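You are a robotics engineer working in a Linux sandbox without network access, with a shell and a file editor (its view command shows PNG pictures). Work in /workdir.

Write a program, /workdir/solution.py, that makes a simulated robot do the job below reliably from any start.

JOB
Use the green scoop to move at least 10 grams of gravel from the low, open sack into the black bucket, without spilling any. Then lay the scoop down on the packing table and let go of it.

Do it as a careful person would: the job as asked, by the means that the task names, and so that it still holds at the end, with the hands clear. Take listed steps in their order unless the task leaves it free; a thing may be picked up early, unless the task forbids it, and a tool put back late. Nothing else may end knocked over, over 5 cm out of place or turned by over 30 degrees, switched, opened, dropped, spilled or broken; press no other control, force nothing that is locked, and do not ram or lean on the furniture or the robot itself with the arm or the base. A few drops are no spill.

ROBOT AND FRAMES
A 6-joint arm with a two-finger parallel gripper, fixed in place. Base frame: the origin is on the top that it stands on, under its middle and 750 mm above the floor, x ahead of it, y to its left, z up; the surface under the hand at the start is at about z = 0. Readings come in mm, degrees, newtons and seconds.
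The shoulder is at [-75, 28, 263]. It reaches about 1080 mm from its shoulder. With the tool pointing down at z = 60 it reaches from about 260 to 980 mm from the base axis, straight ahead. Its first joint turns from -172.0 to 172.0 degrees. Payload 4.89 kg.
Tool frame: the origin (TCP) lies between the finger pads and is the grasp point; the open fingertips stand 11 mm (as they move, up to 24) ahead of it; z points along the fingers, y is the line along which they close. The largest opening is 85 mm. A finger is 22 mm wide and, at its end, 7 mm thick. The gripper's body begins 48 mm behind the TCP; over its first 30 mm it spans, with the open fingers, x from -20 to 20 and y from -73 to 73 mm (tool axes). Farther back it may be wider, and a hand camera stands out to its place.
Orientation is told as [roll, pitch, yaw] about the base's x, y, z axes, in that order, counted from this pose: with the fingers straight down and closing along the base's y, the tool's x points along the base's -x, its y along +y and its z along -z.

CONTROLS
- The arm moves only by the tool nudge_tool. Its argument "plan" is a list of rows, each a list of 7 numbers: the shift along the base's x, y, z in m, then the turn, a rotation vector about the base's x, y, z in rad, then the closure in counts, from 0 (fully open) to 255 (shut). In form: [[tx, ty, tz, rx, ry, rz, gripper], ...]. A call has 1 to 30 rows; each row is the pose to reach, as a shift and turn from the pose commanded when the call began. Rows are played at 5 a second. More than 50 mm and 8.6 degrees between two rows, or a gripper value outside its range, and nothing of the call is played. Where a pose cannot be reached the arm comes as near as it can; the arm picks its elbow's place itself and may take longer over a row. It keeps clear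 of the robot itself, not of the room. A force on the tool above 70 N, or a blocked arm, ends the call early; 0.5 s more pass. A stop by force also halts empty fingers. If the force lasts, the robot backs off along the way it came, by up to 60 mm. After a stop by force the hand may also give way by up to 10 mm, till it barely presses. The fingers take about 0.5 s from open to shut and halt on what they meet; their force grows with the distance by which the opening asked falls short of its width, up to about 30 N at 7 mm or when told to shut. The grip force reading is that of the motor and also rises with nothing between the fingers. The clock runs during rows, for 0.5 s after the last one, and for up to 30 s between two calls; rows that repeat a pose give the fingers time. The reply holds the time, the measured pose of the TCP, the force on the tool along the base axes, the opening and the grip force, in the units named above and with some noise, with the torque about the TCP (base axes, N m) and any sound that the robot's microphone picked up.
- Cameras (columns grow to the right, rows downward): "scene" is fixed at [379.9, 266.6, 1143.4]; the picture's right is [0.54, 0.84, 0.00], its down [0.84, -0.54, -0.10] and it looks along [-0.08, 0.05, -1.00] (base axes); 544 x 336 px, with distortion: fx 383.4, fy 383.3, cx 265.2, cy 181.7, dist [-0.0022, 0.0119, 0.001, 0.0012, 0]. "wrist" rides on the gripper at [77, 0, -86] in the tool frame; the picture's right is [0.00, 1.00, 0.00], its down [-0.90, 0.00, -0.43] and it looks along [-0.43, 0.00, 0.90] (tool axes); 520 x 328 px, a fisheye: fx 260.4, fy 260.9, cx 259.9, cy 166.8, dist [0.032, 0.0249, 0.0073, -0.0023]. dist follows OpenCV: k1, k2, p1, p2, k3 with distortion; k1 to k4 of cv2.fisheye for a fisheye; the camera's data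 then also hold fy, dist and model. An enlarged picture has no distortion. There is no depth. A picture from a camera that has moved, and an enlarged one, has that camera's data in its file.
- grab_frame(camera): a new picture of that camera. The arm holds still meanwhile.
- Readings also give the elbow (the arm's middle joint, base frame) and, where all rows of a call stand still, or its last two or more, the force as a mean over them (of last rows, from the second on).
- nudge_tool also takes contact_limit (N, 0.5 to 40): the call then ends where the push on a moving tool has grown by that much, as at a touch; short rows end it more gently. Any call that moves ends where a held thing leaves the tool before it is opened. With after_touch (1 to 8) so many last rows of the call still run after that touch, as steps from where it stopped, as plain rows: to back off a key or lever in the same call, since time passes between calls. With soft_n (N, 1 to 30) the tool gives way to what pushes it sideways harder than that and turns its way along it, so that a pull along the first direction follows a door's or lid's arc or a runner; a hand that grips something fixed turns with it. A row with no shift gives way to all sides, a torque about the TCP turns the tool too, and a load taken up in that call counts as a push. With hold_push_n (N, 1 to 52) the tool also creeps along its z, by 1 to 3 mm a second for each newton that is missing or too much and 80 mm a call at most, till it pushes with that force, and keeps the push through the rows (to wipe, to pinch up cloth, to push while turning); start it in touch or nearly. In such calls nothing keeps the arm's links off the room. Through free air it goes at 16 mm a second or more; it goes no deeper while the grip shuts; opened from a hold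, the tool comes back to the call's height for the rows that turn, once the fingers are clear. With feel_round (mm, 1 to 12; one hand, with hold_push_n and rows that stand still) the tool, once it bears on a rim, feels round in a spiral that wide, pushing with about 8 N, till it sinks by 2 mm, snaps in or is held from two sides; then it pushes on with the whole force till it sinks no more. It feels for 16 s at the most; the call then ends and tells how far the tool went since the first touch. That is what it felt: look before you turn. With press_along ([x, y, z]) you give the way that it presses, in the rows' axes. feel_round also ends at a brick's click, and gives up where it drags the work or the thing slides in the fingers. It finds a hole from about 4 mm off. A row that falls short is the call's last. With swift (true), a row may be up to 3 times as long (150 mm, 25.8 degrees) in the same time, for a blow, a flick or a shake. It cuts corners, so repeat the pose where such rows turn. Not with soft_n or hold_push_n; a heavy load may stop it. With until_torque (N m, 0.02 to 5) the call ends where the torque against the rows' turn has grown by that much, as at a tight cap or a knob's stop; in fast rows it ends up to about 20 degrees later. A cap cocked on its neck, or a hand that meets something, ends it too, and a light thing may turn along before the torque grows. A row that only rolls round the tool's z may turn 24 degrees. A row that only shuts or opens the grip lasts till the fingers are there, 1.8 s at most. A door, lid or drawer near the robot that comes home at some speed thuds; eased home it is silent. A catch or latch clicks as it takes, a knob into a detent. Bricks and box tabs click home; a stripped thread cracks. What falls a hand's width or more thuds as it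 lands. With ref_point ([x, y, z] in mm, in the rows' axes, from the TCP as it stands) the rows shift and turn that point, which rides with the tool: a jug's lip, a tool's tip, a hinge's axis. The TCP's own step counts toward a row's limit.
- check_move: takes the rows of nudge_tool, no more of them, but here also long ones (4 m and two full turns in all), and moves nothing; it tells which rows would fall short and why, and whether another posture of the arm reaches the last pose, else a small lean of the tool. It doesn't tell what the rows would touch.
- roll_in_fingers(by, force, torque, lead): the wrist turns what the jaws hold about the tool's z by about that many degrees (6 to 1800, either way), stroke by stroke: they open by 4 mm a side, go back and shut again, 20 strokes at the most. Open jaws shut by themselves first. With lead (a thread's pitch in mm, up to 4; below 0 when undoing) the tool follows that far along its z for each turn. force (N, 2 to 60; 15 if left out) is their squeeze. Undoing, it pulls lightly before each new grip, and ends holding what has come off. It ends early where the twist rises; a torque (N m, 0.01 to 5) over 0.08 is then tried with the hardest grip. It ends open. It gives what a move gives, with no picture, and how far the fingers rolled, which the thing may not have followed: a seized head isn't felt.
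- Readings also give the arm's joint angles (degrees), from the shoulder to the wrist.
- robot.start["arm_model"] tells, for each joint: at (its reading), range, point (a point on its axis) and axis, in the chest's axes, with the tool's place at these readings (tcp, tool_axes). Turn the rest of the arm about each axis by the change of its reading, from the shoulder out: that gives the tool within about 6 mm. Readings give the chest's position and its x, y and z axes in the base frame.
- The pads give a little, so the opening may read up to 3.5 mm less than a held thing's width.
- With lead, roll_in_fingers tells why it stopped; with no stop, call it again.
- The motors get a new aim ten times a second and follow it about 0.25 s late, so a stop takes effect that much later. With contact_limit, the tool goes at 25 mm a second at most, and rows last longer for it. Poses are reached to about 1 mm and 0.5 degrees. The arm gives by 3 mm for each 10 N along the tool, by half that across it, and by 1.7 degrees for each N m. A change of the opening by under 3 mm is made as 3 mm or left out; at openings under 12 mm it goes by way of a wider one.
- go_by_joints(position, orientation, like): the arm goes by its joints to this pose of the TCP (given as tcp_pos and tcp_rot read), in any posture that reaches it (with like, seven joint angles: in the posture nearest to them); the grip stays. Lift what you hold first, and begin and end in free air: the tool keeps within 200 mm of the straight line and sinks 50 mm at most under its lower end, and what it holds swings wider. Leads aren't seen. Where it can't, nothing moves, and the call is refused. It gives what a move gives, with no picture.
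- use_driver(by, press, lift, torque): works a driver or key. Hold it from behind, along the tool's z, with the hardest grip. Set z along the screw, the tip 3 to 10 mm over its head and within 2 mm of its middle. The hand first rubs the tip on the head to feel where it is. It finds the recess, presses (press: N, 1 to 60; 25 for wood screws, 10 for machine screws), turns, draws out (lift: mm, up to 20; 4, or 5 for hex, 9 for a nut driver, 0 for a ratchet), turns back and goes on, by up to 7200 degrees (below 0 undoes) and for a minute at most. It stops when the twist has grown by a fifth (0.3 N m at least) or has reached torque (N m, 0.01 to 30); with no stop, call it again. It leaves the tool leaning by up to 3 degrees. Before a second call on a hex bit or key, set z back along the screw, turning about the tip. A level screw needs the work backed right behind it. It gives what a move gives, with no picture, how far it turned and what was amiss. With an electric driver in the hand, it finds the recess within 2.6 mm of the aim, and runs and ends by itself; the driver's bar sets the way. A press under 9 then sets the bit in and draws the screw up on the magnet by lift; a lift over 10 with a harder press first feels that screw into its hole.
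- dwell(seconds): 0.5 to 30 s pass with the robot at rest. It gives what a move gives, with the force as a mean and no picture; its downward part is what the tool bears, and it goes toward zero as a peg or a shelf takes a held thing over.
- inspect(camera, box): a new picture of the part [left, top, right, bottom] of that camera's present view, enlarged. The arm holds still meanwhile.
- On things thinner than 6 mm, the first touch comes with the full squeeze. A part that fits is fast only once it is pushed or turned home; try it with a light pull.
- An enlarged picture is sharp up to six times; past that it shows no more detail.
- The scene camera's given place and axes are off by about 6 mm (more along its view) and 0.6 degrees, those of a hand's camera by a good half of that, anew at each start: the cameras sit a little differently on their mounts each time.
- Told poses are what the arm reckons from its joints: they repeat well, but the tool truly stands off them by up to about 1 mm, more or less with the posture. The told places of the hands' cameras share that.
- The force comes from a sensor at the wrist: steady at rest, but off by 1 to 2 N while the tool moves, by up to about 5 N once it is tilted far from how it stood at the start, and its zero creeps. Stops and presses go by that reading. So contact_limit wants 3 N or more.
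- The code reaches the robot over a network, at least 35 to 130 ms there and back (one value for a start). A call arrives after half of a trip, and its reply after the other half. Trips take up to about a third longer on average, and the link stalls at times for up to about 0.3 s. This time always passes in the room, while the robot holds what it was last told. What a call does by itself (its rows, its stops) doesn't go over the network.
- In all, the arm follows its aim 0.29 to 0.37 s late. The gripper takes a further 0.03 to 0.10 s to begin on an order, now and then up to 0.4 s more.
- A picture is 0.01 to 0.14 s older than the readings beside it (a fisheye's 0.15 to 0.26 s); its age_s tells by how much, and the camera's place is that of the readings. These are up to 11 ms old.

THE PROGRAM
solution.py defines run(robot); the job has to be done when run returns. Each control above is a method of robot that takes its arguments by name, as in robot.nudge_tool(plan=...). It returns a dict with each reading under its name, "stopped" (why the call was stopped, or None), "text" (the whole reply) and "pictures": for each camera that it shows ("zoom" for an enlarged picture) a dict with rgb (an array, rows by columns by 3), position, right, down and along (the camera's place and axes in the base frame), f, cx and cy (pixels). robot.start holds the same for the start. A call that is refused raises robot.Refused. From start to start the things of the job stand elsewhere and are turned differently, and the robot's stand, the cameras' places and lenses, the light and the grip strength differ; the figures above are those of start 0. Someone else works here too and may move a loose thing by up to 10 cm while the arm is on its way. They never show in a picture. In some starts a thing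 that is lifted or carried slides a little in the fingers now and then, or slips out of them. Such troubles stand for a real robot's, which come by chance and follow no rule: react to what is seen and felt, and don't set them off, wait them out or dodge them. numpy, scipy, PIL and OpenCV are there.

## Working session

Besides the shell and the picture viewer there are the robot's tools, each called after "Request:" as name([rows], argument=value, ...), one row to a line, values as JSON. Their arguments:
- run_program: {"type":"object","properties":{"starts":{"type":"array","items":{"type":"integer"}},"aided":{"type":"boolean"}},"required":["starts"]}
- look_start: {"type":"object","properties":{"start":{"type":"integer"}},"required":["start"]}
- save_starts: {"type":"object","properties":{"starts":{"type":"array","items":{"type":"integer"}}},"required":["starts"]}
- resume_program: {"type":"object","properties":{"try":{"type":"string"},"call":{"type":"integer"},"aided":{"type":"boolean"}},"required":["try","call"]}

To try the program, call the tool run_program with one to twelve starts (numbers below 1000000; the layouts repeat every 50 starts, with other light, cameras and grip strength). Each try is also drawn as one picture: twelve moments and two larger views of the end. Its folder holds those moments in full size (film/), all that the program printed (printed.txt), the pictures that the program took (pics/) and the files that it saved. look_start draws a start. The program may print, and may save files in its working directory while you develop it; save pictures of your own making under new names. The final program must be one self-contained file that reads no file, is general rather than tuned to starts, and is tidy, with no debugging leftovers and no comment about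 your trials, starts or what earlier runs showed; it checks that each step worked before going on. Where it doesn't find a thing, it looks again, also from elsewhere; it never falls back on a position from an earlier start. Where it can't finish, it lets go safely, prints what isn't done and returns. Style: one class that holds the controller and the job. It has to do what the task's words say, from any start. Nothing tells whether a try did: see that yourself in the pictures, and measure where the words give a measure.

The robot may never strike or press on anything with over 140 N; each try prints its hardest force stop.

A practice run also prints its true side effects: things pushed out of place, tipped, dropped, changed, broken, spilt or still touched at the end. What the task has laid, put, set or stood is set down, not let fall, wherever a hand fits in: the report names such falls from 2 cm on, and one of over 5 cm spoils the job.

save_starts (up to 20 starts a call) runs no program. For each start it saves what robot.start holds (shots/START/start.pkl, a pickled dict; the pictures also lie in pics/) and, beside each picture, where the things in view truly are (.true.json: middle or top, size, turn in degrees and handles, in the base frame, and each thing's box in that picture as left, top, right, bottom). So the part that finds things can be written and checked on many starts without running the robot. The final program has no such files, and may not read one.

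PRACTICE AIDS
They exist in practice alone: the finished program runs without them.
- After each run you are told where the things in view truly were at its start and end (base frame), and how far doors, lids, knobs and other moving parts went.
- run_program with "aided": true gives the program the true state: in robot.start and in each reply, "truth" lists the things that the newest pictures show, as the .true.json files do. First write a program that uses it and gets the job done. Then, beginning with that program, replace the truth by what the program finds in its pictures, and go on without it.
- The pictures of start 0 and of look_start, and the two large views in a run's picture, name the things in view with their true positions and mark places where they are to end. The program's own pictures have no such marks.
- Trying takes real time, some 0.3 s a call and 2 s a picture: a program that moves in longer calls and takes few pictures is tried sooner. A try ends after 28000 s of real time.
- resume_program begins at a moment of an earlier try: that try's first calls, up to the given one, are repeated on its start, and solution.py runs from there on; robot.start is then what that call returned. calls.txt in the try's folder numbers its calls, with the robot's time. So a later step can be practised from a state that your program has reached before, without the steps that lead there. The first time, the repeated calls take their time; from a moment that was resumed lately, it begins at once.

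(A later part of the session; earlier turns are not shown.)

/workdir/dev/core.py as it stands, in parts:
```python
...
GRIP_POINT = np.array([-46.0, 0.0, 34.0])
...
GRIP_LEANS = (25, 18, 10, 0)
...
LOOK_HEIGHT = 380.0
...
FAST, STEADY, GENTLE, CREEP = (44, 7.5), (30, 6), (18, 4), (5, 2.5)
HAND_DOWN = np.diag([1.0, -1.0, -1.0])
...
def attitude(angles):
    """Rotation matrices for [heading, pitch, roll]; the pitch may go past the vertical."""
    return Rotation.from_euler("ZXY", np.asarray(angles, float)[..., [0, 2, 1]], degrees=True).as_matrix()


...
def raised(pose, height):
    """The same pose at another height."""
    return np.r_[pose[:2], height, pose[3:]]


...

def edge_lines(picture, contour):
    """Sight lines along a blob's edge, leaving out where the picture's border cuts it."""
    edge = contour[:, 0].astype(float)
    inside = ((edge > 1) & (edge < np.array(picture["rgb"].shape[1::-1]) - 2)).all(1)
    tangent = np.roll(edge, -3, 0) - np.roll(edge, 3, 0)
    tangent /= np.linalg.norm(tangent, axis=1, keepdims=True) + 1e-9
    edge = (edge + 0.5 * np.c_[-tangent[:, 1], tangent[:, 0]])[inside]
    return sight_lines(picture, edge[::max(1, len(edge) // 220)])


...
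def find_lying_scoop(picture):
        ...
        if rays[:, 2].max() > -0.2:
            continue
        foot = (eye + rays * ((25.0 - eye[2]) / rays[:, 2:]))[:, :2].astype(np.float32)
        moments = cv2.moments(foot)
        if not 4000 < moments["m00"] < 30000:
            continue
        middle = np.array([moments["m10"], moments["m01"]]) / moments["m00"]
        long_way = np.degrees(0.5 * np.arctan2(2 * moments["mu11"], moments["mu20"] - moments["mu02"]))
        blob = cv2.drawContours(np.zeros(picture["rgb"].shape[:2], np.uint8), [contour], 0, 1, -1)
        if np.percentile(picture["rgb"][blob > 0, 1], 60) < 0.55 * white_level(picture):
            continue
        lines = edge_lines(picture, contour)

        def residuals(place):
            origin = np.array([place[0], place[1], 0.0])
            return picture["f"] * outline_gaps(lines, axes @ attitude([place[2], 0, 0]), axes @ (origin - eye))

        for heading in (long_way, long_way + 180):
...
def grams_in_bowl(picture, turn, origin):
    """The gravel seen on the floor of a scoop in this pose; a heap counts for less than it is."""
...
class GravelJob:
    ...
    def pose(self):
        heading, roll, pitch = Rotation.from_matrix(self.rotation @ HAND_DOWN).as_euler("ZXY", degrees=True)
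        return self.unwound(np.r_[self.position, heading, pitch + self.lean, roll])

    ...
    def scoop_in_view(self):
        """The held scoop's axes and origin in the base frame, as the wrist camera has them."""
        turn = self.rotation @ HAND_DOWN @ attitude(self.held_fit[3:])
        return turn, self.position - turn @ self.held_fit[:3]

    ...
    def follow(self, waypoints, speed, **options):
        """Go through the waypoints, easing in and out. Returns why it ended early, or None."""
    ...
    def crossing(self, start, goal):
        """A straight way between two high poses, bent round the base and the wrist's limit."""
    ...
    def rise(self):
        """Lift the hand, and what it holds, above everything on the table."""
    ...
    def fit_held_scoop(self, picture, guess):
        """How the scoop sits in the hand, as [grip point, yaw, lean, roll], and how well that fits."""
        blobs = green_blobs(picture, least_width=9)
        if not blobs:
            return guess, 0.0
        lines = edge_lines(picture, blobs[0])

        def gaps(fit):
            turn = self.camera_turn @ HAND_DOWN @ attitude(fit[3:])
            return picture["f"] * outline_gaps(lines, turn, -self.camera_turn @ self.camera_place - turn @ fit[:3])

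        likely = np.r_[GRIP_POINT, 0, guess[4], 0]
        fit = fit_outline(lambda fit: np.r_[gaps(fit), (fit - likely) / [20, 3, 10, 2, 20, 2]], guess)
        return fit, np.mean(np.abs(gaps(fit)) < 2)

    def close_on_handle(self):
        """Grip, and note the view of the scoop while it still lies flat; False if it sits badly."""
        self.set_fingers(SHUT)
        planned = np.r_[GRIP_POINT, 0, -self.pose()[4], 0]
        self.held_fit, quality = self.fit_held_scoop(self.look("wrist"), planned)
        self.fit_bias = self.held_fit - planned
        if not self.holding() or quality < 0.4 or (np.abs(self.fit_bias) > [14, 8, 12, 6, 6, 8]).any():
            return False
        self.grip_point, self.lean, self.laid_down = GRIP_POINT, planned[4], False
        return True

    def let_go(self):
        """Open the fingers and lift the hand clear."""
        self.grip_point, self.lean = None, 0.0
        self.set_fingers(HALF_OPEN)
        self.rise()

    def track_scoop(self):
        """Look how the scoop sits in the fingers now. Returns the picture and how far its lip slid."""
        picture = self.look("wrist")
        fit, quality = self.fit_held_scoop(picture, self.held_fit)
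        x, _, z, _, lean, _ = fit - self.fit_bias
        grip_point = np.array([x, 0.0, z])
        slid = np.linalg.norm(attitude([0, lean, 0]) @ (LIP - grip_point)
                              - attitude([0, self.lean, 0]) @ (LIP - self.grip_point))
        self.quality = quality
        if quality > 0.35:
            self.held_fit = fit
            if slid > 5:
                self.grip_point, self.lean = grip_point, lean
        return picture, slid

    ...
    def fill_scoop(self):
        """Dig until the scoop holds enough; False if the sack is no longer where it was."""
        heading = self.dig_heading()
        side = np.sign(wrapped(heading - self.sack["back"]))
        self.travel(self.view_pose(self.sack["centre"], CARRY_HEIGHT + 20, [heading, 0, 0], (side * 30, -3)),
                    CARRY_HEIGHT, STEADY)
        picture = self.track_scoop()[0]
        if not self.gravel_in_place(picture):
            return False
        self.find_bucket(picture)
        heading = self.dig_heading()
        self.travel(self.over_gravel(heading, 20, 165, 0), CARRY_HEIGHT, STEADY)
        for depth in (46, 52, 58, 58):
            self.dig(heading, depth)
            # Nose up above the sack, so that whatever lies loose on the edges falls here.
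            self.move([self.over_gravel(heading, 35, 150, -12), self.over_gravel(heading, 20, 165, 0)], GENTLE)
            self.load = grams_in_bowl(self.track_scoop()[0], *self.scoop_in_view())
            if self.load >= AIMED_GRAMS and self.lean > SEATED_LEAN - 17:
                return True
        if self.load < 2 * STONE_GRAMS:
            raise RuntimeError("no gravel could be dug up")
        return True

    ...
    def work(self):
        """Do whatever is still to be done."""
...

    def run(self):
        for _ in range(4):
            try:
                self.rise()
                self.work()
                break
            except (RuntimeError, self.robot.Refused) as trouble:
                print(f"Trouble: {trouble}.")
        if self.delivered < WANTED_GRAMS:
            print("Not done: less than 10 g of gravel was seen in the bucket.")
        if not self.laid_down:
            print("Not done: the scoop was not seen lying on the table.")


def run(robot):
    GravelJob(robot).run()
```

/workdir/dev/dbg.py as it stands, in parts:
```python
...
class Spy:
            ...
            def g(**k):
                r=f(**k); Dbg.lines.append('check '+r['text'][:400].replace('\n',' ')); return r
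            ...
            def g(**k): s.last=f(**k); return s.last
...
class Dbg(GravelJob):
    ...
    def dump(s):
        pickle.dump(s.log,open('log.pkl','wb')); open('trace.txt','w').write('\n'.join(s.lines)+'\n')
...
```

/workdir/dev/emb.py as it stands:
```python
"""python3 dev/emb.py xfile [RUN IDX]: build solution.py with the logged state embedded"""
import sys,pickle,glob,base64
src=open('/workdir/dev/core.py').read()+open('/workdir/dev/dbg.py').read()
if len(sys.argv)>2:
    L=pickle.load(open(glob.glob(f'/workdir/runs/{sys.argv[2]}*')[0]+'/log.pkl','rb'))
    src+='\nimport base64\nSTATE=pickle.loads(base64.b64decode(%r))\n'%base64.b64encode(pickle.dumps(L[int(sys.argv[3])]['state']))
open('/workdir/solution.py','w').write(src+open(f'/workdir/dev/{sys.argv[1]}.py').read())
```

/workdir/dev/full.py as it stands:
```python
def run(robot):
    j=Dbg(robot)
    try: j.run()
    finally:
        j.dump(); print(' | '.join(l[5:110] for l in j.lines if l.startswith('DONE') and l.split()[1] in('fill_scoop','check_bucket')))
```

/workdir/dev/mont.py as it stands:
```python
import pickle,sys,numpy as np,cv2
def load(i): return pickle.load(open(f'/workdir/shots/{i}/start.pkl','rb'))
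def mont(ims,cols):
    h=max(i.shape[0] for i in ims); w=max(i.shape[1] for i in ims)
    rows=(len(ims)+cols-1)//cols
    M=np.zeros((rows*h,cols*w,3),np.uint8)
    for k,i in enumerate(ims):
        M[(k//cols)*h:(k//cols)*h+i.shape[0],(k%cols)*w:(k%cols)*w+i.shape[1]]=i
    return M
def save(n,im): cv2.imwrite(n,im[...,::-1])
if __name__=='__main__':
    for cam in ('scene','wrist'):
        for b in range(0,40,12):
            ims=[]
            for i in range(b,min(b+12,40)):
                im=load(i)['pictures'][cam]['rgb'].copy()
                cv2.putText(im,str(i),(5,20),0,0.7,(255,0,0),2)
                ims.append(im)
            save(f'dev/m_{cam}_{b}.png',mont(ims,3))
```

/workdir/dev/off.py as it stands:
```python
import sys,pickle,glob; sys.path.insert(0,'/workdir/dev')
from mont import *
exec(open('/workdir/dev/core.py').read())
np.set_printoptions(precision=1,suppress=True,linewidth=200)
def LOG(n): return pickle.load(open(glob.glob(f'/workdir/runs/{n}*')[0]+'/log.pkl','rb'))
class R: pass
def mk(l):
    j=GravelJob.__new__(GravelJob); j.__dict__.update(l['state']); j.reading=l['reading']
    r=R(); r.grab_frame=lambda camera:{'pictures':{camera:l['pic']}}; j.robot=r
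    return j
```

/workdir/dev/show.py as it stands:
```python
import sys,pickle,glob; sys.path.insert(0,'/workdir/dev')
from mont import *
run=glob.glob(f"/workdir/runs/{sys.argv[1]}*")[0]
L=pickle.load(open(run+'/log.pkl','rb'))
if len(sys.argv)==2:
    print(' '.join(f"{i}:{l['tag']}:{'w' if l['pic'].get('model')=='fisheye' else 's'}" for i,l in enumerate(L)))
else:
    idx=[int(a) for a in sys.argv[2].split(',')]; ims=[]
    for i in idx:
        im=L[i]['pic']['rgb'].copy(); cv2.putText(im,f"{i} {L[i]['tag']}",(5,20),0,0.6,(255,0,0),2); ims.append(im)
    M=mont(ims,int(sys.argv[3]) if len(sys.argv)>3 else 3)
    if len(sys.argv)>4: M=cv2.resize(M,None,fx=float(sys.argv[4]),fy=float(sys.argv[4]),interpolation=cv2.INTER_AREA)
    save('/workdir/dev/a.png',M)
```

View /workdir/dev/a.png

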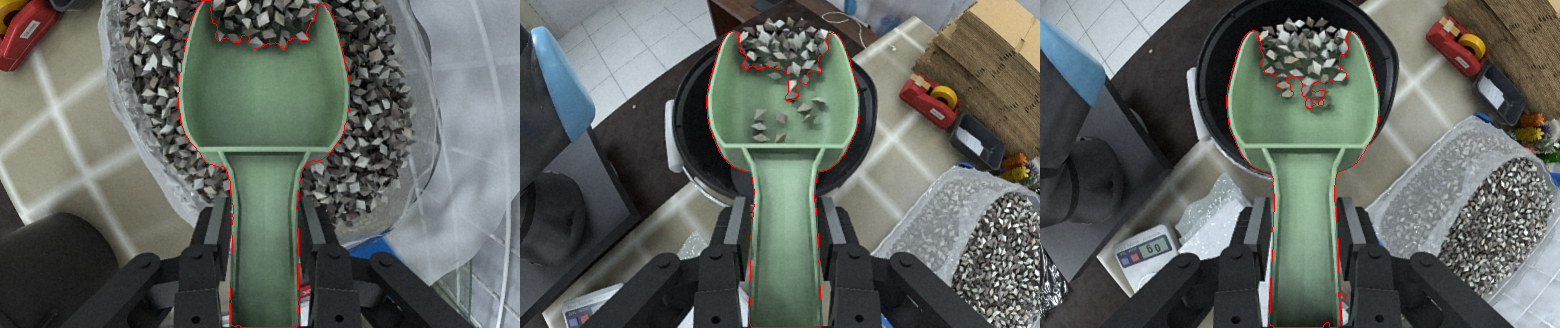

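```bash
cd /workdir; python3 - <<'EOF'
s=open('dev/core.py').read()
def rep(a,b,n=1):
    global s
    assert s.count(a)==n,(a,s.count(a))
    s=s.replace(a,b)
rep('''def edge_lines(picture, contour):
    """Sight lines along a blob's edge, leaving out where the picture's border cuts it."""
    edge = contour[:, 0].astype(float)
    inside = ((edge > 1) & (edge < np.array(picture["rgb"].shape[1::-1]) - 2)).all(1)
''','''def filled(picture, contour):
    return cv2.drawContours(np.zeros(picture["rgb"].shape[:2], np.uint8), [contour], 0, 1, -1)


def notches(blob):
    """The gaps that have the blob to their left and right, as stones in the bowl leave them."""
    spanned = np.maximum.accumulate(blob, 1) & np.maximum.accumulate(blob[:, ::-1], 1)[:, ::-1]
    return cv2.dilate(spanned - blob, np.ones((3, 3), np.uint8))


def edge_lines(picture, contour, ignored=None):
    """Sight lines along a blob's edge, leaving out where the picture's border cuts it."""
    edge = contour[:, 0].astype(float)
    inside = ((edge > 1) & (edge < np.array(picture["rgb"].shape[1::-1]) - 2)).all(1)
    if ignored is not None:
        inside &= ignored[contour[:, 0, 1], contour[:, 0, 0]] == 0
''')
rep('''blob = cv2.drawContours(np.zeros(picture["rgb"].shape[:2], np.uint8), [contour], 0, 1, -1)
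        if''','''blob = filled(picture, contour)
        if''')
rep("lines = edge_lines(picture, blobs[0])","lines = edge_lines(picture, blobs[0], notches(filled(picture, blobs[0])))")
open('dev/core.py','w').write(s)
EOF
cat > dev/t12.py <<'EOF'
from off import *
def truth(l):
    for t in l['truth'] or []:
        if t['name']=='plastic scoop': return t
for run in ('013_start0','013_start3','012_start0'):
  L=LOG(run); bias=None
  for i,l in enumerate(L):
    if l['state']['held_fit'] is None and not (i+1<len(L) and L[i+1]['state']['held_fit'] is not None): continue
    if l['pic'].get('model')!='fisheye': continue
    j=mk(l)
    if bias is None:
        planned=np.r_[GRIP_POINT,0,-j.pose()[4],0]; prev,q=j.fit_held_scoop(l['pic'],planned); bias=prev-planned; print(run,'bias',bias,q); continue
    if j.grip_point is None or i>32: continue
    f,q=j.fit_held_scoop(l['pic'],prev); prev=f; g=f-bias
    turn=j.rotation@HAND_DOWN@attitude([0,g[4],0]); c=j.position+turn@(np.array([-g[0],0,21.5-g[2]])); t=truth(l)
    print(i,l['tag'][:5],g,round(q,2),'err',c-t['centre'] if t else '',round(np.degrees(np.arccos(turn[2,2]))-t['tilt'],1) if t else '')
EOF
cd dev; python3 t12.py
```

```text
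013_start0 bias [ 2.6  2.9  4.7  0.5 -1.5 -0.1] 0.9527896995708155
12 take_ [-45.5  -0.1  35.6  -0.   -1.3  -0.6] 0.95 err [ 0.6  0.1 -0.1] 0.3
13 fill_ [-48.9  -0.3  35.7  -0.4   1.6   0.1] 0.91 err [ 0.5  0.1 -0.6] -0.4
14 dig [-52.9   0.3  37.5  -0.4   2.2   0.9] 0.68 err [ 0.8  1.  -1.8] -1.5
15 dig [-49.2   0.4  29.3   0.9  43.9  -0.7] 0.91 err [ 0.9  1.8 -2.3] -1.1
16 dig [-50.1   0.2  30.8   0.1  38.6  -0.1] 0.9 err [ 0.9  2.  -5.8] -0.9
17 dig [-49.6   0.3  29.5   0.5  43.8  -0.3] 0.89 err [ 1.3  1.3 -3.6] -0.5
18 dig [-49.7   0.4  29.1   0.7  44.5  -0.4] 0.91 err [ 1.7  2.1 -3.7] 0.0
19 fill_ [-50.    0.2  29.5  -0.7  44.8   0.9] 0.92 err [ 2.   3.3 -3.4] 0.4
20 hover [-53.5   0.1  31.7  -0.4  50.2   0.5] 0.95 err [-3.1  1.1 -1.6] -1.2
21 hover [-53.6   0.2  33.8  -0.2  48.8   0.5] 0.92 err [-1.7  1.7 -3.4] -2.3
22 pour [-55.9   0.2  37.4   0.6  55.5   0. ] 0.88 err [-0.9  0.6 -3.9] -2.1
23 pour [-56.1  -0.   36.3   0.6  56.5  -0.2] 0.92 err [-2.5  1.8 -0.7] -0.7
24 check [-56.1  -0.1  37.3   1.6  56.9  -1. ] 0.87 err [-2.9 -2.  -3.3] -0.1
26 lay_d [-56.4  -0.1  37.8   1.4  56.3  -0.9] 0.91 err [-3.3 -1.8 -3.4] -0.4
27 lay_d [-56.   -0.2  37.4   2.4  56.7  -1.5] 0.88 err [-2.9 -1.9 -3.2] -0.2
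28 lay_d [-56.   -0.1  37.7   1.9  56.5  -1.2] 0.87 err [-2.9 -2.  -3.3] -0.3
29 lay_d [-56.   -0.1  37.7   1.8  56.6  -1.1] 0.88 err [-2.9 -2.1 -3.4] -0.2
013_start3 bias [-1.6 -2.9  1.9 -2.3 -3.9  0.5] 0.9301310043668122
12 take_ [-46.6   0.1  34.8   0.1  24.5  -0.1] 0.92 err [ 0.4 -0.2  0.1] -0.5
13 fill_ [-46.9   0.1  34.5   0.9  25.1  -1.4] 0.89 err [-1.7  0.8  0.9] -0.9
14 dig [-46.9  -0.   37.3   1.4  22.1  -2.6] 0.77 err [-1.4  1.2 -0.4] -1.9
15 dig [-43.5   0.4  29.8   2.2  52.4   0. ] 0.9 err [ 0.1 -0.3  1.8] 0.6
16 dig [-43.3   0.4  30.2   2.8  51.6  -0.2] 0.93 err [-0.8  1.1  0.2] -0.8
17 dig [-43.6   0.6  29.5   3.6  52.9  -0.9] 0.94 err [-0.8 -1.7  1.1] 1.5
18 dig [-43.6   0.6  29.9   3.9  53.   -1. ] 0.94 err [-1.  -1.8  0.4] 1.5
19 fill_ [-44.3   0.4  30.8   2.5  52.7   0.2] 0.96 err [-0.9 -1.2 -1.1] -1.2
20 hover [-42.9   0.6  29.4   3.1  52.6  -0.4] 0.95 err [-0.7 -2.4 -0.1] -1.2
21 hover [-42.8   0.4  31.5   2.8  51.   -0.3] 0.94 err [ 0.7 -2.9 -0.1] -0.4
22 pour [-43.5   0.3  30.4   2.   51.5   0.2] 0.91 err [-0.3 -0.9  1.5] 0.0
23 pour [-43.    0.6  29.2   3.1  52.8  -0.4] 0.95 err [ 0.3 -2.4 -0.1] -1.3
24 check [-43.8   0.4  28.6   2.3  53.9  -0.4] 0.94 err [ 0.3 -1.2  0.5] 1.2
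26 lay_d [-43.8   0.4  28.5   2.3  54.   -0.4] 0.94 err [ 0.4 -1.1  0.6] 1.2
27 lay_d [-43.3   0.2  27.5   2.2  54.3  -0.6] 0.89 err [-0.3  2.1  2. ] 3.3
28 lay_d [-44.7   0.4  31.9   2.7  37.1  -0.3] 0.88 err [-0.   1.8  0.2] 1.1
29 lay_d [-45.    0.3  36.1   1.4  21.9   1.4] 0.9 err [-0.9  0.5 -1.3] -0.9
012_start0 bias [ 0.3  3.   6.8  0.8 -2.9 -0.3] 0.9424778761061947
16 take_ [-50.7  -0.1  33.6  -0.   48.1  -0.2] 0.96 err [ 0.4  0.1 -2. ] 0.1
17 fill_ [-53.6   0.   32.3  -2.2  50.8   1.8] 0.94 err [ 0.8  2.1 -1.8] 1.0
18 dig [-54.9   0.   34.6   1.   51.8  -0.6] 0.94 err [-0.7 -1.6 -3.1] -0.6
19 dig [-54.8   0.1  32.8  -0.6  52.3   0.6] 0.91 err [ 1.7  2.6 -1.4] -1.7
20 dig [-54.9   0.1  32.3  -0.1  53.1   0.2] 0.91 err [ 0.1  1.1 -3. ] 0.6
21 dig [-55.    0.1  32.3  -0.3  53.1   0.4] 0.9 err [ 0.1  1.1 -2.8] 0.5
22 fill_ [-55.6   0.2  32.7  -0.6  53.6   0.8] 0.95 err [ 0.8  2.7 -2.3] -1.0
23 dig [-54.8   0.   34.2   0.8  52.4  -0.5] 0.93 err [ 0.2 -0.6 -3.6] -0.1
24 dig [-54.3   0.1  32.8  -0.8  52.2   0.7] 0.91 err [ 0.6  2.3 -3. ] -0.8
25 dig [-54.8   0.1  32.2   0.   53.2   0.2] 0.93 err [ 1.1  0.  -2.9] 0.7
26 dig [-55.    0.1  32.3  -0.7  53.    0.8] 0.89 err [ 1.2  1.1 -2.7] 0.5
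27 fill_ [-55.5   0.1  33.3   0.3  53.1   0.2] 0.95 err [ 0.8  2.6 -2.4] -0.6
28 dig [-54.7   0.   34.4   0.6  52.3  -0.3] 0.95 err [-0.5 -0.9 -3.6] -0.2
29 dig [-54.3   0.2  32.7  -0.9  51.5   1.2] 0.93 err [ 0.8  2.8 -3.5] -0.5
30 dig [-54.6   0.2  32.8   0.4  52.1   0.2] 0.92 err [ 1.2  0.3 -2.5] 0.6
31 dig [-54.9   0.2  32.5  -0.5  52.4   0.7] 0.93 err [ 0.2  1.2 -3.3] 0.8
32 fill_ [-55.2   0.2  33.2  -0.4  52.7   0.8] 0.95 err [ 1.7  2.5 -2.9] -1.1
```

```bash
cd /workdir; python3 - <<'EOF'
s=open('dev/core.py').read()
def rep(a,b,n=1):
    global s
    assert s.count(a)==n,(a,s.count(a))
    s=s.replace(a,b)
rep("if quality > 0.35:","if quality > 0.5:")
rep("quality < 0.4 or","quality < 0.5 or")
rep("for depth in (46, 52, 58, 58):","for depth in (42, 48, 54, 58):")
rep('''    def run(self):
        for _ in range(4):
            try:
                self.rise()
                self.work()
                break
            except (RuntimeError, self.robot.Refused) as trouble:
                print(f"Trouble: {trouble}.")
        if self.delivered''','''    def release_safely(self):
        """The last resort: lower the scoop where it lay, until it bears on something, and let go."""
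        self.track_scoop()
        low = np.r_[np.r_[self.scoop[:2], 0] + attitude([self.scoop[2], 0, 0]) @ GRIP_POINT,
                    self.scoop[2], self.lean - GRIP_LEANS[0], 0]
        way = self.crossing(raised(self.pose(), LOOK_HEIGHT), raised(low, LOOK_HEIGHT))
        self.follow([*way, raised(low, 200)], STEADY, contact_limit=12)
        self.follow([raised(self.pose(), low[2])], GENTLE, contact_limit=12)
        self.let_go()

    def attempt(self, step):
        """Try a step from a safe height; False if it ran into trouble."""
        try:
            self.rise()
            step()
        except (RuntimeError, self.robot.Refused) as trouble:
            print(f"Trouble: {trouble}.")
            return False
        return True

    def run(self):
        for _ in range(4):
            if self.attempt(self.work):
                break
        for last_resort in (self.lay_down, self.release_safely):
            if self.grip_point is not None:
                self.attempt(last_resort)
        if self.delivered''')
open('dev/core.py','w').write(s)
open('dev/full.py','w').write('''def run(robot):
    j=Dbg(robot)
    try: j.run()
    finally:
        j.dump(); print('loads',[l.split('load ')[1].split()[0] for l in j.lines if l.startswith('DONE fill_scoop')],'digs',sum(l.startswith('DONE dig') for l in j.lines),'delivered',j.delivered)
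''')
EOF
python3 dev/emb.py full; python3 -c "import solution"
```

```text
(no output)
```

Request:
run_program(starts=[0,1,2,4,5,6,7,8], aided=true)

```text
start 0: the program ran to its end; ended at 155 s after 97 calls; force stops 0; side effects: none; picture: runs/015_start0/film.png
truly, at the start (base frame, mm): plastic scoop middle [116.0, 569.0, 21.0], turned -4.0 degrees; open gravel sack middle [566.0, 464.0, 68.0], turned -90.0 degrees; bucket middle [206.0, 353.0, 105.0], turned -28.0 degrees; packing table top top [294.0, -17.0, 0.0], turned -90.0 degrees; bucket handle middle [156.0, 260.0, 184.0], turned to 93.0 degrees (shut 93.0, open -93.0); right near flap middle [320.0, 786.0, 200.0], turned to 0.1 degrees (shut 90.0, open 0.0)
truly, at the end (base frame, mm): plastic scoop middle [26.0, 576.0, 21.0], turned -4.0 degrees; open gravel sack middle [566.0, 464.0, 68.0], turned -90.0 degrees; bucket middle [206.0, 353.0, 105.0], turned -28.0 degrees; packing table top top [294.0, -17.0, 0.0], turned -90.0 degrees; bucket handle middle [156.0, 260.0, 184.0], turned to 93.0 degrees (shut 93.0, open -93.0); twisted tape scrap middle [165.0, 768.0, 3.0], turned -112.0 degrees; tape strip middle [278.0, 683.0, 52.0], turned -79.0 degrees; right near flap middle [320.0, 786.0, 200.0], turned to 0.1 degrees (shut 90.0, open 0.0)
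truly, parts that move: bucket handle turns from 93 (shut) to -93 (open) degrees: 93 at the start, 93 to 93 on the way, 93 at the end; right near flap turns from 90 (shut) to 0 (open) degrees: 0.1 at the start, 0.1 to 0.1 on the way, 0.1 at the end; right upper flap turns from 90 (shut) to 0 (open) degrees: 0.4 at the start, 0.4 to 0.4 on the way, 0.4 at the end; right far flap turns from 90 (shut) to 0 (open) degrees: 0 at the start, 0 to 0 on the way, 0 at the end; right lower flap turns from 90 (shut) to 0 (open) degrees: 0 at the start, 0 to 0 on the way, 0 at the end; box near wall turns from 0 (shut) to 90 (open) degrees: -0 at the start, -0 to -0 on the way, -0 at the end; tape roll turns from 0 (shut) to 360 (open) degrees: -0 at the start, -0 to -0 on the way, -0 at the end; left near flap turns from 90 (shut) to 0 (open) degrees: 0.1 at the start, 0.1 to 0.1 on the way, 0.1 at the end
loads ['39.0'] digs 1 delivered 67.5

start 1: the program ran to its end; ended at 129 s after 72 calls; force stops 0; side effects: none; picture: runs/015_start1/film.png
truly, at the start (base frame, mm): plastic scoop middle [144.0, 567.0, 21.0], turned 75.0 degrees; open gravel sack middle [566.0, 464.0, 68.0], turned -90.0 degrees; bucket middle [300.0, 310.0, 105.0], turned -90.0 degrees; packing table top top [294.0, -17.0, 0.0], turned -90.0 degrees; polythene bag middle [410.0, 86.0, 35.0]; polythene bag middle [404.0, 86.0, 32.0]; polythene bag middle [406.0, 90.0, 28.0]; polythene bag pack middle [407.0, 90.0, 20.0], turned -91.0 degrees; small glass tank middle [640.0, 113.0, 83.0], turned -90.0 degrees; sewn gravel sack middle [586.0, -169.0, 195.0], turned -97.0 degrees; bucket handle middle [194.0, 310.0, 184.0], turned to 93.0 degrees (shut 93.0, open -93.0);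 polythene bag pack middle [387.0, 103.0, 7.0], turned -91.0 degrees
truly, at the end (base frame, mm): plastic scoop middle [173.0, 561.0, 21.0], turned 73.0 degrees; open gravel sack middle [566.0, 464.0, 68.0], turned -90.0 degrees; bucket middle [300.0, 310.0, 105.0], turned -90.0 degrees; packing table top top [294.0, -17.0, 0.0], turned -90.0 degrees; bucket handle middle [194.0, 310.0, 184.0], turned to 93.0 degrees (shut 93.0, open -93.0); right near flap middle [320.0, 786.0, 200.0], turned to 0.1 degrees (shut 90.0, open 0.0); tape strip middle [278.0, 683.0, 52.0], turned -79.0 degrees; right lower flap middle [366.0, 787.0, 197.0], turned to 0.0 degrees (shut 90.0, open 0.0); tape roll middle [337.0, 694.0, 46.0], turned to -0.0 degrees (shut 0.0, open 360.0); tape dispenser middle [319.0, 691.0, 27.0], turned -79.0 degrees; box near wall middle [319.0, 858.0, 200.0], turned to -0.0 degrees (shut 0.0, open 90.0); twisted tape scrap middle [165.0, 768.0, 3.0], turned -112.0 degrees; right upper flap middle [482.0, 788.0, 200.0], turned to 0.4 degrees (shut 90.0, open 0.0); flat cardboard box middle [423.0, 855.0, 192.0], turned -91.0 degrees; flat cardboard box middle [420.0, 858.0, 186.0], turned -89.0 degrees; flat cardboard box middle [415.0, 854.0, 167.0], turned -90.0 degrees
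truly, parts that move: bucket handle turns from 93 (shut) to -93 (open) degrees: 93 at the start, 93 to 93 on the way, 93 at the end; right far flap turns from 90 (shut) to 0 (open) degrees: 0 at the start, 0 to 0 on the way, 0 at the end; right upper flap turns from 90 (shut) to 0 (open) degrees: 0.4 at the start, 0.4 to 0.4 on the way, 0.4 at the end; right lower flap turns from 90 (shut) to 0 (open) degrees: 0 at the start, 0 to 0 on the way, 0 at the end; right near flap turns from 90 (shut) to 0 (open) degrees: 0.1 at the start, 0.1 to 0.1 on the way, 0.1 at the end; box near wall turns from 0 (shut) to 90 (open) degrees: -0 at the start, -0 to -0 on the way, -0 at the end; tape roll turns from 0 (shut) to 360 (open) degrees: -0 at the start, -0 to -0 on the way, -0 at the end; left near flap turns from 90 (shut) to 0 (open) degrees: 0.1 at the start, 0.1 to 0.1 on the way, 0.1 at the end
loads ['55.7'] digs 1 delivered 75.0

start 2: the program ran to its end; ended at 229 s after 114 calls; force stops 0; side effects: none; picture: runs/015_start2/film.png
truly, at the start (base frame, mm): plastic scoop middle [60.0, 545.0, 21.0], turned 127.0 degrees; open gravel sack middle [566.0, 513.0, 68.0], turned -90.0 degrees; bucket middle [300.0, 360.0, 105.0], turned -90.0 degrees; packing table top top [294.0, 32.0, 0.0], turned -90.0 degrees; bucket handle middle [194.0, 360.0, 184.0], turned to 93.0 degrees (shut 93.0, open -93.0)
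truly, at the end (base frame, mm): plastic scoop middle [75.0, 635.0, 21.0], turned 129.0 degrees; open gravel sack middle [566.0, 513.0, 68.0], turned -90.0 degrees; bucket middle [300.0, 360.0, 105.0], turned -90.0 degrees; packing table top top [294.0, 32.0, 0.0], turned -90.0 degrees; bucket handle middle [194.0, 360.0, 184.0], turned to 93.0 degrees (shut 93.0, open -93.0); right near flap middle [320.0, 836.0, 200.0], turned to 0.1 degrees (shut 90.0, open 0.0); right lower flap middle [366.0, 837.0, 197.0], turned to 0.0 degrees (shut 90.0, open 0.0); tape roll middle [337.0, 744.0, 46.0], turned to -0.0 degrees (shut 0.0, open 360.0); twisted tape scrap middle [165.0, 818.0, 3.0], turned -112.0 degrees; tape dispenser middle [319.0, 741.0, 27.0], turned -79.0 degrees; box near wall middle [319.0, 908.0, 200.0], turned to -0.0 degrees (shut 0.0, open 90.0); top flat box middle [365.0, 908.0, 197.0], turned -89.0 degrees
truly, parts that move: bucket handle turns from 93 (shut) to -93 (open) degrees: 93 at the start, 93 to 93 on the way, 93 at the end; right upper flap turns from 90 (shut) to 0 (open) degrees: 0.4 at the start, 0.4 to 0.4 on the way, 0.4 at the end; right lower flap turns from 90 (shut) to 0 (open) degrees: 0 at the start, 0 to 0 on the way, 0 at the end; right near flap turns from 90 (shut) to 0 (open) degrees: 0.1 at the start, 0.1 to 0.1 on the way, 0.1 at the end; right far flap turns from 90 (shut) to 0 (open) degrees: 0 at the start, 0 to 0 on the way, 0 at the end; box near wall turns from 0 (shut) to 90 (open) degrees: -0 at the start, -0 to -0 on the way, -0 at the end; tape roll turns from 0 (shut) to 360 (open) degrees: -0 at the start, -0 to -0 on the way, -0 at the end; left near flap turns from 90 (shut) to 0 (open) degrees: 0.1 at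 the start, 0.1 to 0.1 on the way, 0.1 at the end
Trouble: the scoop could not be emptied.
loads ['54.7'] digs 1 delivered 91.5

start 4: the program ran to its end; ended at 164 s after 106 calls; force stops 0; side effects: none; picture: runs/015_start4/film.png
truly, at the start (base frame, mm): plastic scoop middle [27.0, 443.0, 21.0], turned 68.0 degrees; open gravel sack middle [566.0, 413.0, 68.0], turned -90.0 degrees; bucket middle [267.0, 291.0, 105.0], turned 171.0 degrees; packing table top top [294.0, -68.0, 0.0], turned -90.0 degrees; bucket handle middle [284.0, 395.0, 184.0], turned to 93.0 degrees (shut 93.0, open -93.0); right near flap middle [320.0, 736.0, 200.0], turned to 0.1 degrees (shut 90.0, open 0.0)
truly, at the end (base frame, mm): plastic scoop middle [118.0, 273.0, 21.0], turned -67.0 degrees; open gravel sack middle [566.0, 413.0, 68.0], turned -90.0 degrees; bucket middle [278.0, 299.0, 105.0], turned 173.0 degrees; packing table top top [294.0, -68.0, 0.0], turned -90.0 degrees; bucket handle middle [292.0, 404.0, 184.0], turned to 93.0 degrees (shut 93.0, open -93.0)
truly, parts that move: bucket handle turns from 93 (shut) to -93 (open) degrees: 93 at the start, 93 to 93 on the way, 93 at the end; right near flap turns from 90 (shut) to 0 (open) degrees: 0.1 at the start, 0.1 to 0.1 on the way, 0.1 at the end; right upper flap turns from 90 (shut) to 0 (open) degrees: 0.4 at the start, 0.4 to 0.4 on the way, 0.4 at the end; right lower flap turns from 90 (shut) to 0 (open) degrees: 0 at the start, 0 to 0 on the way, 0 at the end; right far flap turns from 90 (shut) to 0 (open) degrees: 0 at the start, 0 to 0 on the way, 0 at the end; box near wall turns from 0 (shut) to 90 (open) degrees: -0 at the start, -0 to -0 on the way, -0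 at the end; tape roll turns from 0 (shut) to 360 (open) degrees: -0 at the start, -0 to -0 on the way, -0 at the end; box upper wall turns from 0 (shut) to 90 (open) degrees: 0 at the start, 0 to 0 on the way, 0 at the end
Trouble: there is no free place for the scoop.
Trouble: there is no free place for the scoop.
Trouble: there is no free place for the scoop.
Trouble: there is no free place for the scoop.
Trouble: there is no free place for the scoop.
STOP  out of reach 143.6 [91.9, 328.5, 379.9] [-16.4, 24.2, 102.5] [0.1, -0.9, -0.8] [0.18, 0.0, 0.07] 34.3 36.1
Not done: the scoop was not seen lying on the table.
loads ['51.2'] digs 1 delivered 75.0

start 5: the program ran to its end; ended at 210 s after 100 calls; force stops 0; side effects: none; picture: runs/015_start5/film.png
truly, at the start (base frame, mm): plastic scoop middle [59.0, 564.0, 21.0], turned 51.0 degrees; open gravel sack middle [566.0, 463.0, 68.0], turned -90.0 degrees; bucket middle [300.0, 310.0, 105.0], turned -90.0 degrees; packing table top top [294.0, -18.0, 0.0], turned -90.0 degrees; polythene bag middle [410.0, 86.0, 35.0]; polythene bag middle [404.0, 86.0, 32.0]; polythene bag middle [406.0, 90.0, 28.0]; small glass tank middle [640.0, 113.0, 83.0], turned -91.0 degrees; polythene bag pack middle [407.0, 90.0, 20.0], turned -91.0 degrees; sewn gravel sack middle [586.0, -169.0, 195.0], turned -97.0 degrees; polythene bag pack middle [387.0, 103.0, 7.0], turned -91.0 degrees; bucket handle middle [194.0, 310.0, 184.0], turned to 93.0 degrees (shut 93.0, open -93.0); small glass tank middle [628.0, 228.0, 83.0], turned -90.0 degrees
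truly, at the end (base frame, mm): plastic scoop middle [56.0, 568.0, 21.0], turned 51.0 degrees; open gravel sack middle [566.0, 463.0, 68.0], turned -90.0 degrees; bucket middle [300.0, 310.0, 105.0], turned -90.0 degrees; packing table top top [294.0, -18.0, 0.0], turned -90.0 degrees; bucket handle middle [194.0, 310.0, 184.0], turned to 93.0 degrees (shut 93.0, open -93.0); right near flap middle [320.0, 786.0, 200.0], turned to 0.1 degrees (shut 90.0, open 0.0); twisted tape scrap middle [165.0, 768.0, 3.0], turned -112.0 degrees; tape roll middle [337.0, 694.0, 46.0], turned to -0.0 degrees (shut 0.0, open 360.0); tape dispenser middle [319.0, 691.0, 27.0], turned -79.0 degrees; right lower flap middle [366.0, 787.0, 197.0], turned to 0.0 degrees (shut 90.0, open 0.0)
truly, parts that move: bucket handle turns from 93 (shut) to -93 (open) degrees: 93 at the start, 93 to 93 on the way, 93 at the end; right upper flap turns from 90 (shut) to 0 (open) degrees: 0.4 at the start, 0.4 to 0.4 on the way, 0.4 at the end; right lower flap turns from 90 (shut) to 0 (open) degrees: 0 at the start, 0 to 0 on the way, 0 at the end; right near flap turns from 90 (shut) to 0 (open) degrees: 0.1 at the start, 0.1 to 0.1 on the way, 0.1 at the end; right far flap turns from 90 (shut) to 0 (open) degrees: 0 at the start, 0 to 0 on the way, 0 at the end; box near wall turns from 0 (shut) to 90 (open) degrees: -0 at the start, -0 to -0 on the way, -0 at the end; tape roll turns from 0 (shut) to 360 (open) degrees: -0 at the start, -0 to -0 on the way, -0 at the end; left near flap turns from 90 (shut) to 0 (open) degrees: 0.1 at the start, 0.1 to 0.1 on the way, 0.1 at the end
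Trouble: the scoop could not be emptied.
loads ['62.7'] digs 1 delivered 100.5

start 6: the program ran to its end; ended at 125 s after 74 calls; force stops 0; side effects: none; picture: runs/015_start6/film.png
truly, at the start (base frame, mm): plastic scoop middle [119.0, 561.0, 21.0], turned -73.0 degrees; open gravel sack middle [566.0, 413.0, 68.0], turned -90.0 degrees; bucket middle [300.0, 260.0, 105.0], turned -90.0 degrees; packing table top top [294.0, -68.0, 0.0], turned -90.0 degrees; right near flap middle [320.0, 736.0, 200.0], turned to 0.1 degrees (shut 90.0, open 0.0); bucket handle middle [194.0, 260.0, 184.0], turned to 93.0 degrees (shut 93.0, open -93.0); right lower flap middle [366.0, 737.0, 197.0], turned to 0.0 degrees (shut 90.0, open 0.0); box near wall middle [319.0, 808.0, 200.0], turned to -0.0 degrees (shut 0.0, open 90.0); top flat box middle [365.0, 808.0, 197.0], turned -89.0 degrees
truly, at the end (base frame, mm): plastic scoop middle [120.0, 561.0, 21.0], turned -74.0 degrees; open gravel sack middle [566.0, 413.0, 68.0], turned -90.0 degrees; bucket middle [300.0, 260.0, 105.0], turned -90.0 degrees; packing table top top [294.0, -68.0, 0.0], turned -90.0 degrees; right near flap middle [320.0, 736.0, 200.0], turned to 0.1 degrees (shut 90.0, open 0.0); right lower flap middle [366.0, 737.0, 197.0], turned to 0.0 degrees (shut 90.0, open 0.0); box near wall middle [319.0, 808.0, 200.0], turned to -0.0 degrees (shut 0.0, open 90.0); twisted tape scrap middle [165.0, 718.0, 3.0], turned -112.0 degrees; tape roll middle [337.0, 644.0, 46.0], turned to -0.0 degrees (shut 0.0, open 360.0); tape dispenser middle [319.0, 641.0, 27.0], turned -79.0 degrees; left near flap middle [319.0, 880.0, 200.0], turned to 0.1 degrees (shut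 90.0, open 0.0); bucket handle middle [194.0, 260.0, 184.0], turned to 93.0 degrees (shut 93.0, open -93.0); flat cardboard box middle [423.0, 805.0, 192.0], turned -91.0 degrees; flat cardboard box middle [420.0, 808.0, 186.0], turned -89.0 degrees; flat cardboard box middle [415.0, 804.0, 167.0], turned -90.0 degrees; flat cardboard box middle [418.0, 808.0, 179.0], turned -90.0 degrees
truly, parts that move: right near flap turns from 90 (shut) to 0 (open) degrees: 0.1 at the start, 0.1 to 0.1 on the way, 0.1 at the end; bucket handle turns from 93 (shut) to -93 (open) degrees: 93 at the start, 93 to 93 on the way, 93 at the end; right lower flap turns from 90 (shut) to 0 (open) degrees: 0 at the start, 0 to 0 on the way, 0 at the end; box near wall turns from 0 (shut) to 90 (open) degrees: -0 at the start, -0 to -0 on the way, -0 at the end; right upper flap turns from 90 (shut) to 0 (open) degrees: 0.4 at the start, 0.4 to 0.4 on the way, 0.4 at the end; right far flap turns from 90 (shut) to 0 (open) degrees: 0 at the start, 0 to 0 on the way, 0 at the end; left near flap turns from 90 (shut) to 0 (open) degrees: 0.1 at the start, 0.1 to 0.1 on the way, 0.1 at the end; tape roll turns from 0 (shut) to 360 (open) degrees: -0 at the start, -0 to -0 on the way, -0 at the end
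loads ['53.8'] digs 1 delivered 78.0

start 7: the program ran to its end; ended at 24 s after 26 calls; force stops 0; side effects: none; picture: runs/015_start7/film.png
truly, at the start (base frame, mm): plastic scoop middle [194.0, 576.0, 21.0], turned -3.0 degrees; open gravel sack middle [566.0, 463.0, 68.0], turned -90.0 degrees; bucket middle [266.0, 363.0, 105.0], turned 161.0 degrees; packing table top top [294.0, -18.0, 0.0], turned -90.0 degrees; bucket handle middle [301.0, 463.0, 184.0], turned to 93.0 degrees (shut 93.0, open -93.0)
truly, at the end (base frame, mm): plastic scoop middle [194.0, 576.0, 21.0], turned -3.0 degrees; open gravel sack middle [566.0, 463.0, 68.0], turned -90.0 degrees; bucket middle [266.0, 363.0, 105.0], turned 161.0 degrees; packing table top top [294.0, -18.0, 0.0], turned -90.0 degrees; bucket handle middle [301.0, 463.0, 184.0], turned to 93.0 degrees (shut 93.0, open -93.0)
truly, parts that move: bucket handle turns from 93 (shut) to -93 (open) degrees: 93 at the start, 93 to 93 on the way, 93 at the end; right near flap turns from 90 (shut) to 0 (open) degrees: 0.1 at the start, 0.1 to 0.1 on the way, 0.1 at the end; right lower flap turns from 90 (shut) to 0 (open) degrees: 0 at the start, 0 to 0 on the way, 0 at the end
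STOP survey out of reach 6.0 [156.6, 387.0, 450.3] [0.0, 0.0, 77.7] [0.0, 0.0, -0.3] [-0.01, -0.03, -0.03] 85.2 0.0
Trouble: a move ended early (out of reach).
STOP survey out of reach 11.9 [174.4, 380.9, 450.3] [-0.2, 0.1, 74.6] [-0.3, 0.2, 0.8] [0.0, -0.04, 0.0] 85.2 0.1
Trouble: a move ended early (out of reach).
STOP survey out of reach 17.9 [175.5, 381.3, 449.6] [0.1, 0.0, 74.0] [0.2, -0.2, -0.2] [0.03, 0.02, -0.01] 85.2 0.1
Trouble: a move ended early (out of reach).
STOP survey out of reach 23.8 [177.8, 380.1, 449.8] [0.0, -0.2, 74.2] [0.2, 0.2, 0.0] [-0.01, -0.01, -0.01] 85.2 0.0
Trouble: a move ended early (out of reach).
Not done: less than 10 g of gravel was seen in the bucket.
Not done: the scoop was not seen lying on the table.
loads [] digs 0 delivered 0.0

start 8: the program ran to its end; ended at 179 s after 89 calls; force stops 0; side effects: none; picture: runs/015_start8/film.png
truly, at the start (base frame, mm): plastic scoop middle [21.0, 438.0, 21.0], turned 12.0 degrees; open gravel sack middle [566.0, 463.0, 68.0], turned -90.0 degrees; bucket middle [300.0, 310.0, 105.0], turned -90.0 degrees; packing table top top [294.0, -18.0, 0.0], turned -90.0 degrees; bucket handle middle [194.0, 310.0, 184.0], turned to 93.0 degrees (shut 93.0, open -93.0)
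truly, at the end (base frame, mm): plastic scoop middle [22.0, 439.0, 21.0], turned 12.0 degrees; open gravel sack middle [566.0, 463.0, 68.0], turned -90.0 degrees; bucket middle [300.0, 310.0, 105.0], turned -90.0 degrees; packing table top top [294.0, -18.0, 0.0], turned -90.0 degrees; bucket handle middle [194.0, 310.0, 184.0], turned to 93.0 degrees (shut 93.0, open -93.0)
truly, parts that move: bucket handle turns from 93 (shut) to -93 (open) degrees: 93 at the start, 93 to 93 on the way, 93 at the end; right upper flap turns from 90 (shut) to 0 (open) degrees: 0.4 at the start, 0.4 to 0.4 on the way, 0.4 at the end; right lower flap turns from 90 (shut) to 0 (open) degrees: 0 at the start, 0 to 0 on the way, 0 at the end; right near flap turns from 90 (shut) to 0 (open) degrees: 0.1 at the start, 0.1 to 0.1 on the way, 0.1 at the end; right far flap turns from 90 (shut) to 0 (open) degrees: 0 at the start, 0 to 0 on the way, 0 at the end; tape roll turns from 0 (shut) to 360 (open) degrees: -0 at the start, -0 to -0 on the way, -0 at the end; box near wall turns from 0 (shut) to 90 (open) degrees: -0 at the start, -0 to -0 on the way, -0 at the end; on/off key slides from 0 (shut) to 2 (open) mm: -0 at the start, -0 to -0 on the way, -0 at the end
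loads ['76.3'] digs 1 delivered 100.5
```

```bash
cd /workdir; for s in 2 5; do python3 dev/show.py 015_start$s | tr ' ' '\n' | grep -E "pour|check|hover" | tr '\n' ' '; echo; done; echo; grep -E "^check" runs/015_start4/trace.txt | cut -c1-220 | sort | uniq -c | sort -rn | head -8; grep -E "DONE take|DONE pour" runs/015_start4/trace.txt; echo; head -8 runs/015_start7/trace.txt | cut -c1-200; cat > dev/t13.py <<'EOF'
from off import *
ims=[]
for s in (2,5):
    L=LOG(f'015_start{s}'); idx=[i for i,l in enumerate(L) if l['tag']=='pour']
    for i in (idx[1],idx[5],idx[-1]):
        j=mk(L[i]); p=j.track_scoop()[0]; print(s,i,grams_in_bowl(p,*j.scoop_in_view())); ims.append(p['rgb'])
save('/workdir/dev/a.png',mont(ims,3))
L=LOG('015_start7'); 
for l in L[:4]: print(l['reading']['tcp_pos'],l['reading']['joint angles'],l['state']['bucket'],l['state']['base'])
EOF
cd dev; python3 t13.py
```

```text
26:hover_over_bucket:w 27:hover_over_bucket:w 28:pour:w 29:pour:w 30:pour:w 31:pour:w 32:pour:w 33:pour:w 34:hover_over_bucket:w 35:hover_over_bucket:w 36:pour:w 37:pour:w 38:pour:w 39:pour:w 40:check_bucket:w 41:check_bucket:s 
20:hover_over_bucket:w 21:hover_over_bucket:w 22:pour:w 23:pour:w 24:pour:w 25:pour:w 26:pour:w 27:pour:w 28:hover_over_bucket:w 29:hover_over_bucket:w 30:pour:w 31:pour:w 32:check_bucket:w 33:check_bucket:s 

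      7 check every row is in reach
      5 check would fall short: row 11, 12, 13, 14, 15, 16, 17, 18, 19, 20, 21 (row 11: the arm would meet the robot's body; short by 23.0 mm and 26.0 degrees; another posture of the arm reaches the last pose)
      5 check would fall short: row 11, 12, 13, 14, 15, 16, 17, 18, 19, 20, 21 (row 11: the arm would meet the robot's body; short by 19.0 mm and 23.0 degrees; another posture of the arm reaches the last pose)
      5 check would fall short: row 11, 12, 13, 14, 15, 16, 17, 18, 19, 20, 21 (row 11: the arm would meet the robot's body; short by 14.0 mm and 17.0 degrees; another posture of the arm reaches the last pose)
      4 check would fall short: row 14, 15, 16, 17, 18 (row 14: the arm would meet the robot's body; short by 20.0 mm and 0.0 degrees; another posture of the arm reaches the last pose)
      2 check would fall short: row 16, 17 (row 16: the arm would meet the robot's body; short by 5.0 mm and 0.0 degrees; another posture of the arm reaches the last pose)
      2 check would fall short: row 15, 16, 17, 18 (row 15: the arm would meet the robot's body; short by 7.0 mm and 0.0 degrees; another posture of the arm reaches the last pose)
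      2 check would fall short: row 14, 15, 16, 17, 18 (row 14: the arm would meet the robot's body; short by 5.0 mm and 0.0 degrees; another posture of the arm reaches the last pose)
DONE take_scoop 34.2 () None load 0.0 delivered 0.0 lean -0.0 scoop [ 27.4 449.4  68.9] 
DONE pour 126.9 () 96.07658035052815 load 0.5 delivered 0.0 lean 53.5 scoop [ 27.4 449.4  68.9] 

bucket 1 True 0.54 [274. 366. 208.]
  play survey 3.6 [287.6, 387.5, 380.0] [-0.1, -0.2, 59.7] [-0.2, 0.6, 0.1] [-0.1, -0.04, -0.01] 85.2 0.0 clr 
bucket 2 False 0.27 [274. 366. 208.]
bucket 2 False 0.2 None
  play survey 6.0 [156.6, 387.0, 450.3] [0.0, 0.0, 77.7] [0.0, 0.0, -0.3] [-0.01, -0.03, -0.03] 85.2 0.0 clr 
Traceback (most recent call last):
  File "solution.py", line 1143, in g
    try: r=f(s,*a,**k)
2 29 1.2166666666666666
2 33 1.75
2 39 0.31666666666666665
5 23 2.716666666666667
5 27 2.8833333333333333
5 31 0.4
[-66.2, 519.3, 344.9] [89.2, 5.1, 0.0, 99.5, 104.7, 90.0, 89.1] None [ 60.1  -0.1 263.1]
[-66.2, 519.3, 344.9] [89.2, 5.1, 0.0, 99.5, 104.7, 90.0, 89.1] None [ 60.1  -0.1 263.1]
[287.6, 387.5, 380.0] [42.3, -8.0, 0.0, 107.1, 99.4, 90.1, -17.4] [274. 366. 208.] [ 60.1  -0.1 263.1]
[156.6, 387.0, 450.3] [56.4, -15.8, 0.0, 102.8, 87.0, 90.0, -21.3] None [ 60.1  -0.1 263.1]
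```

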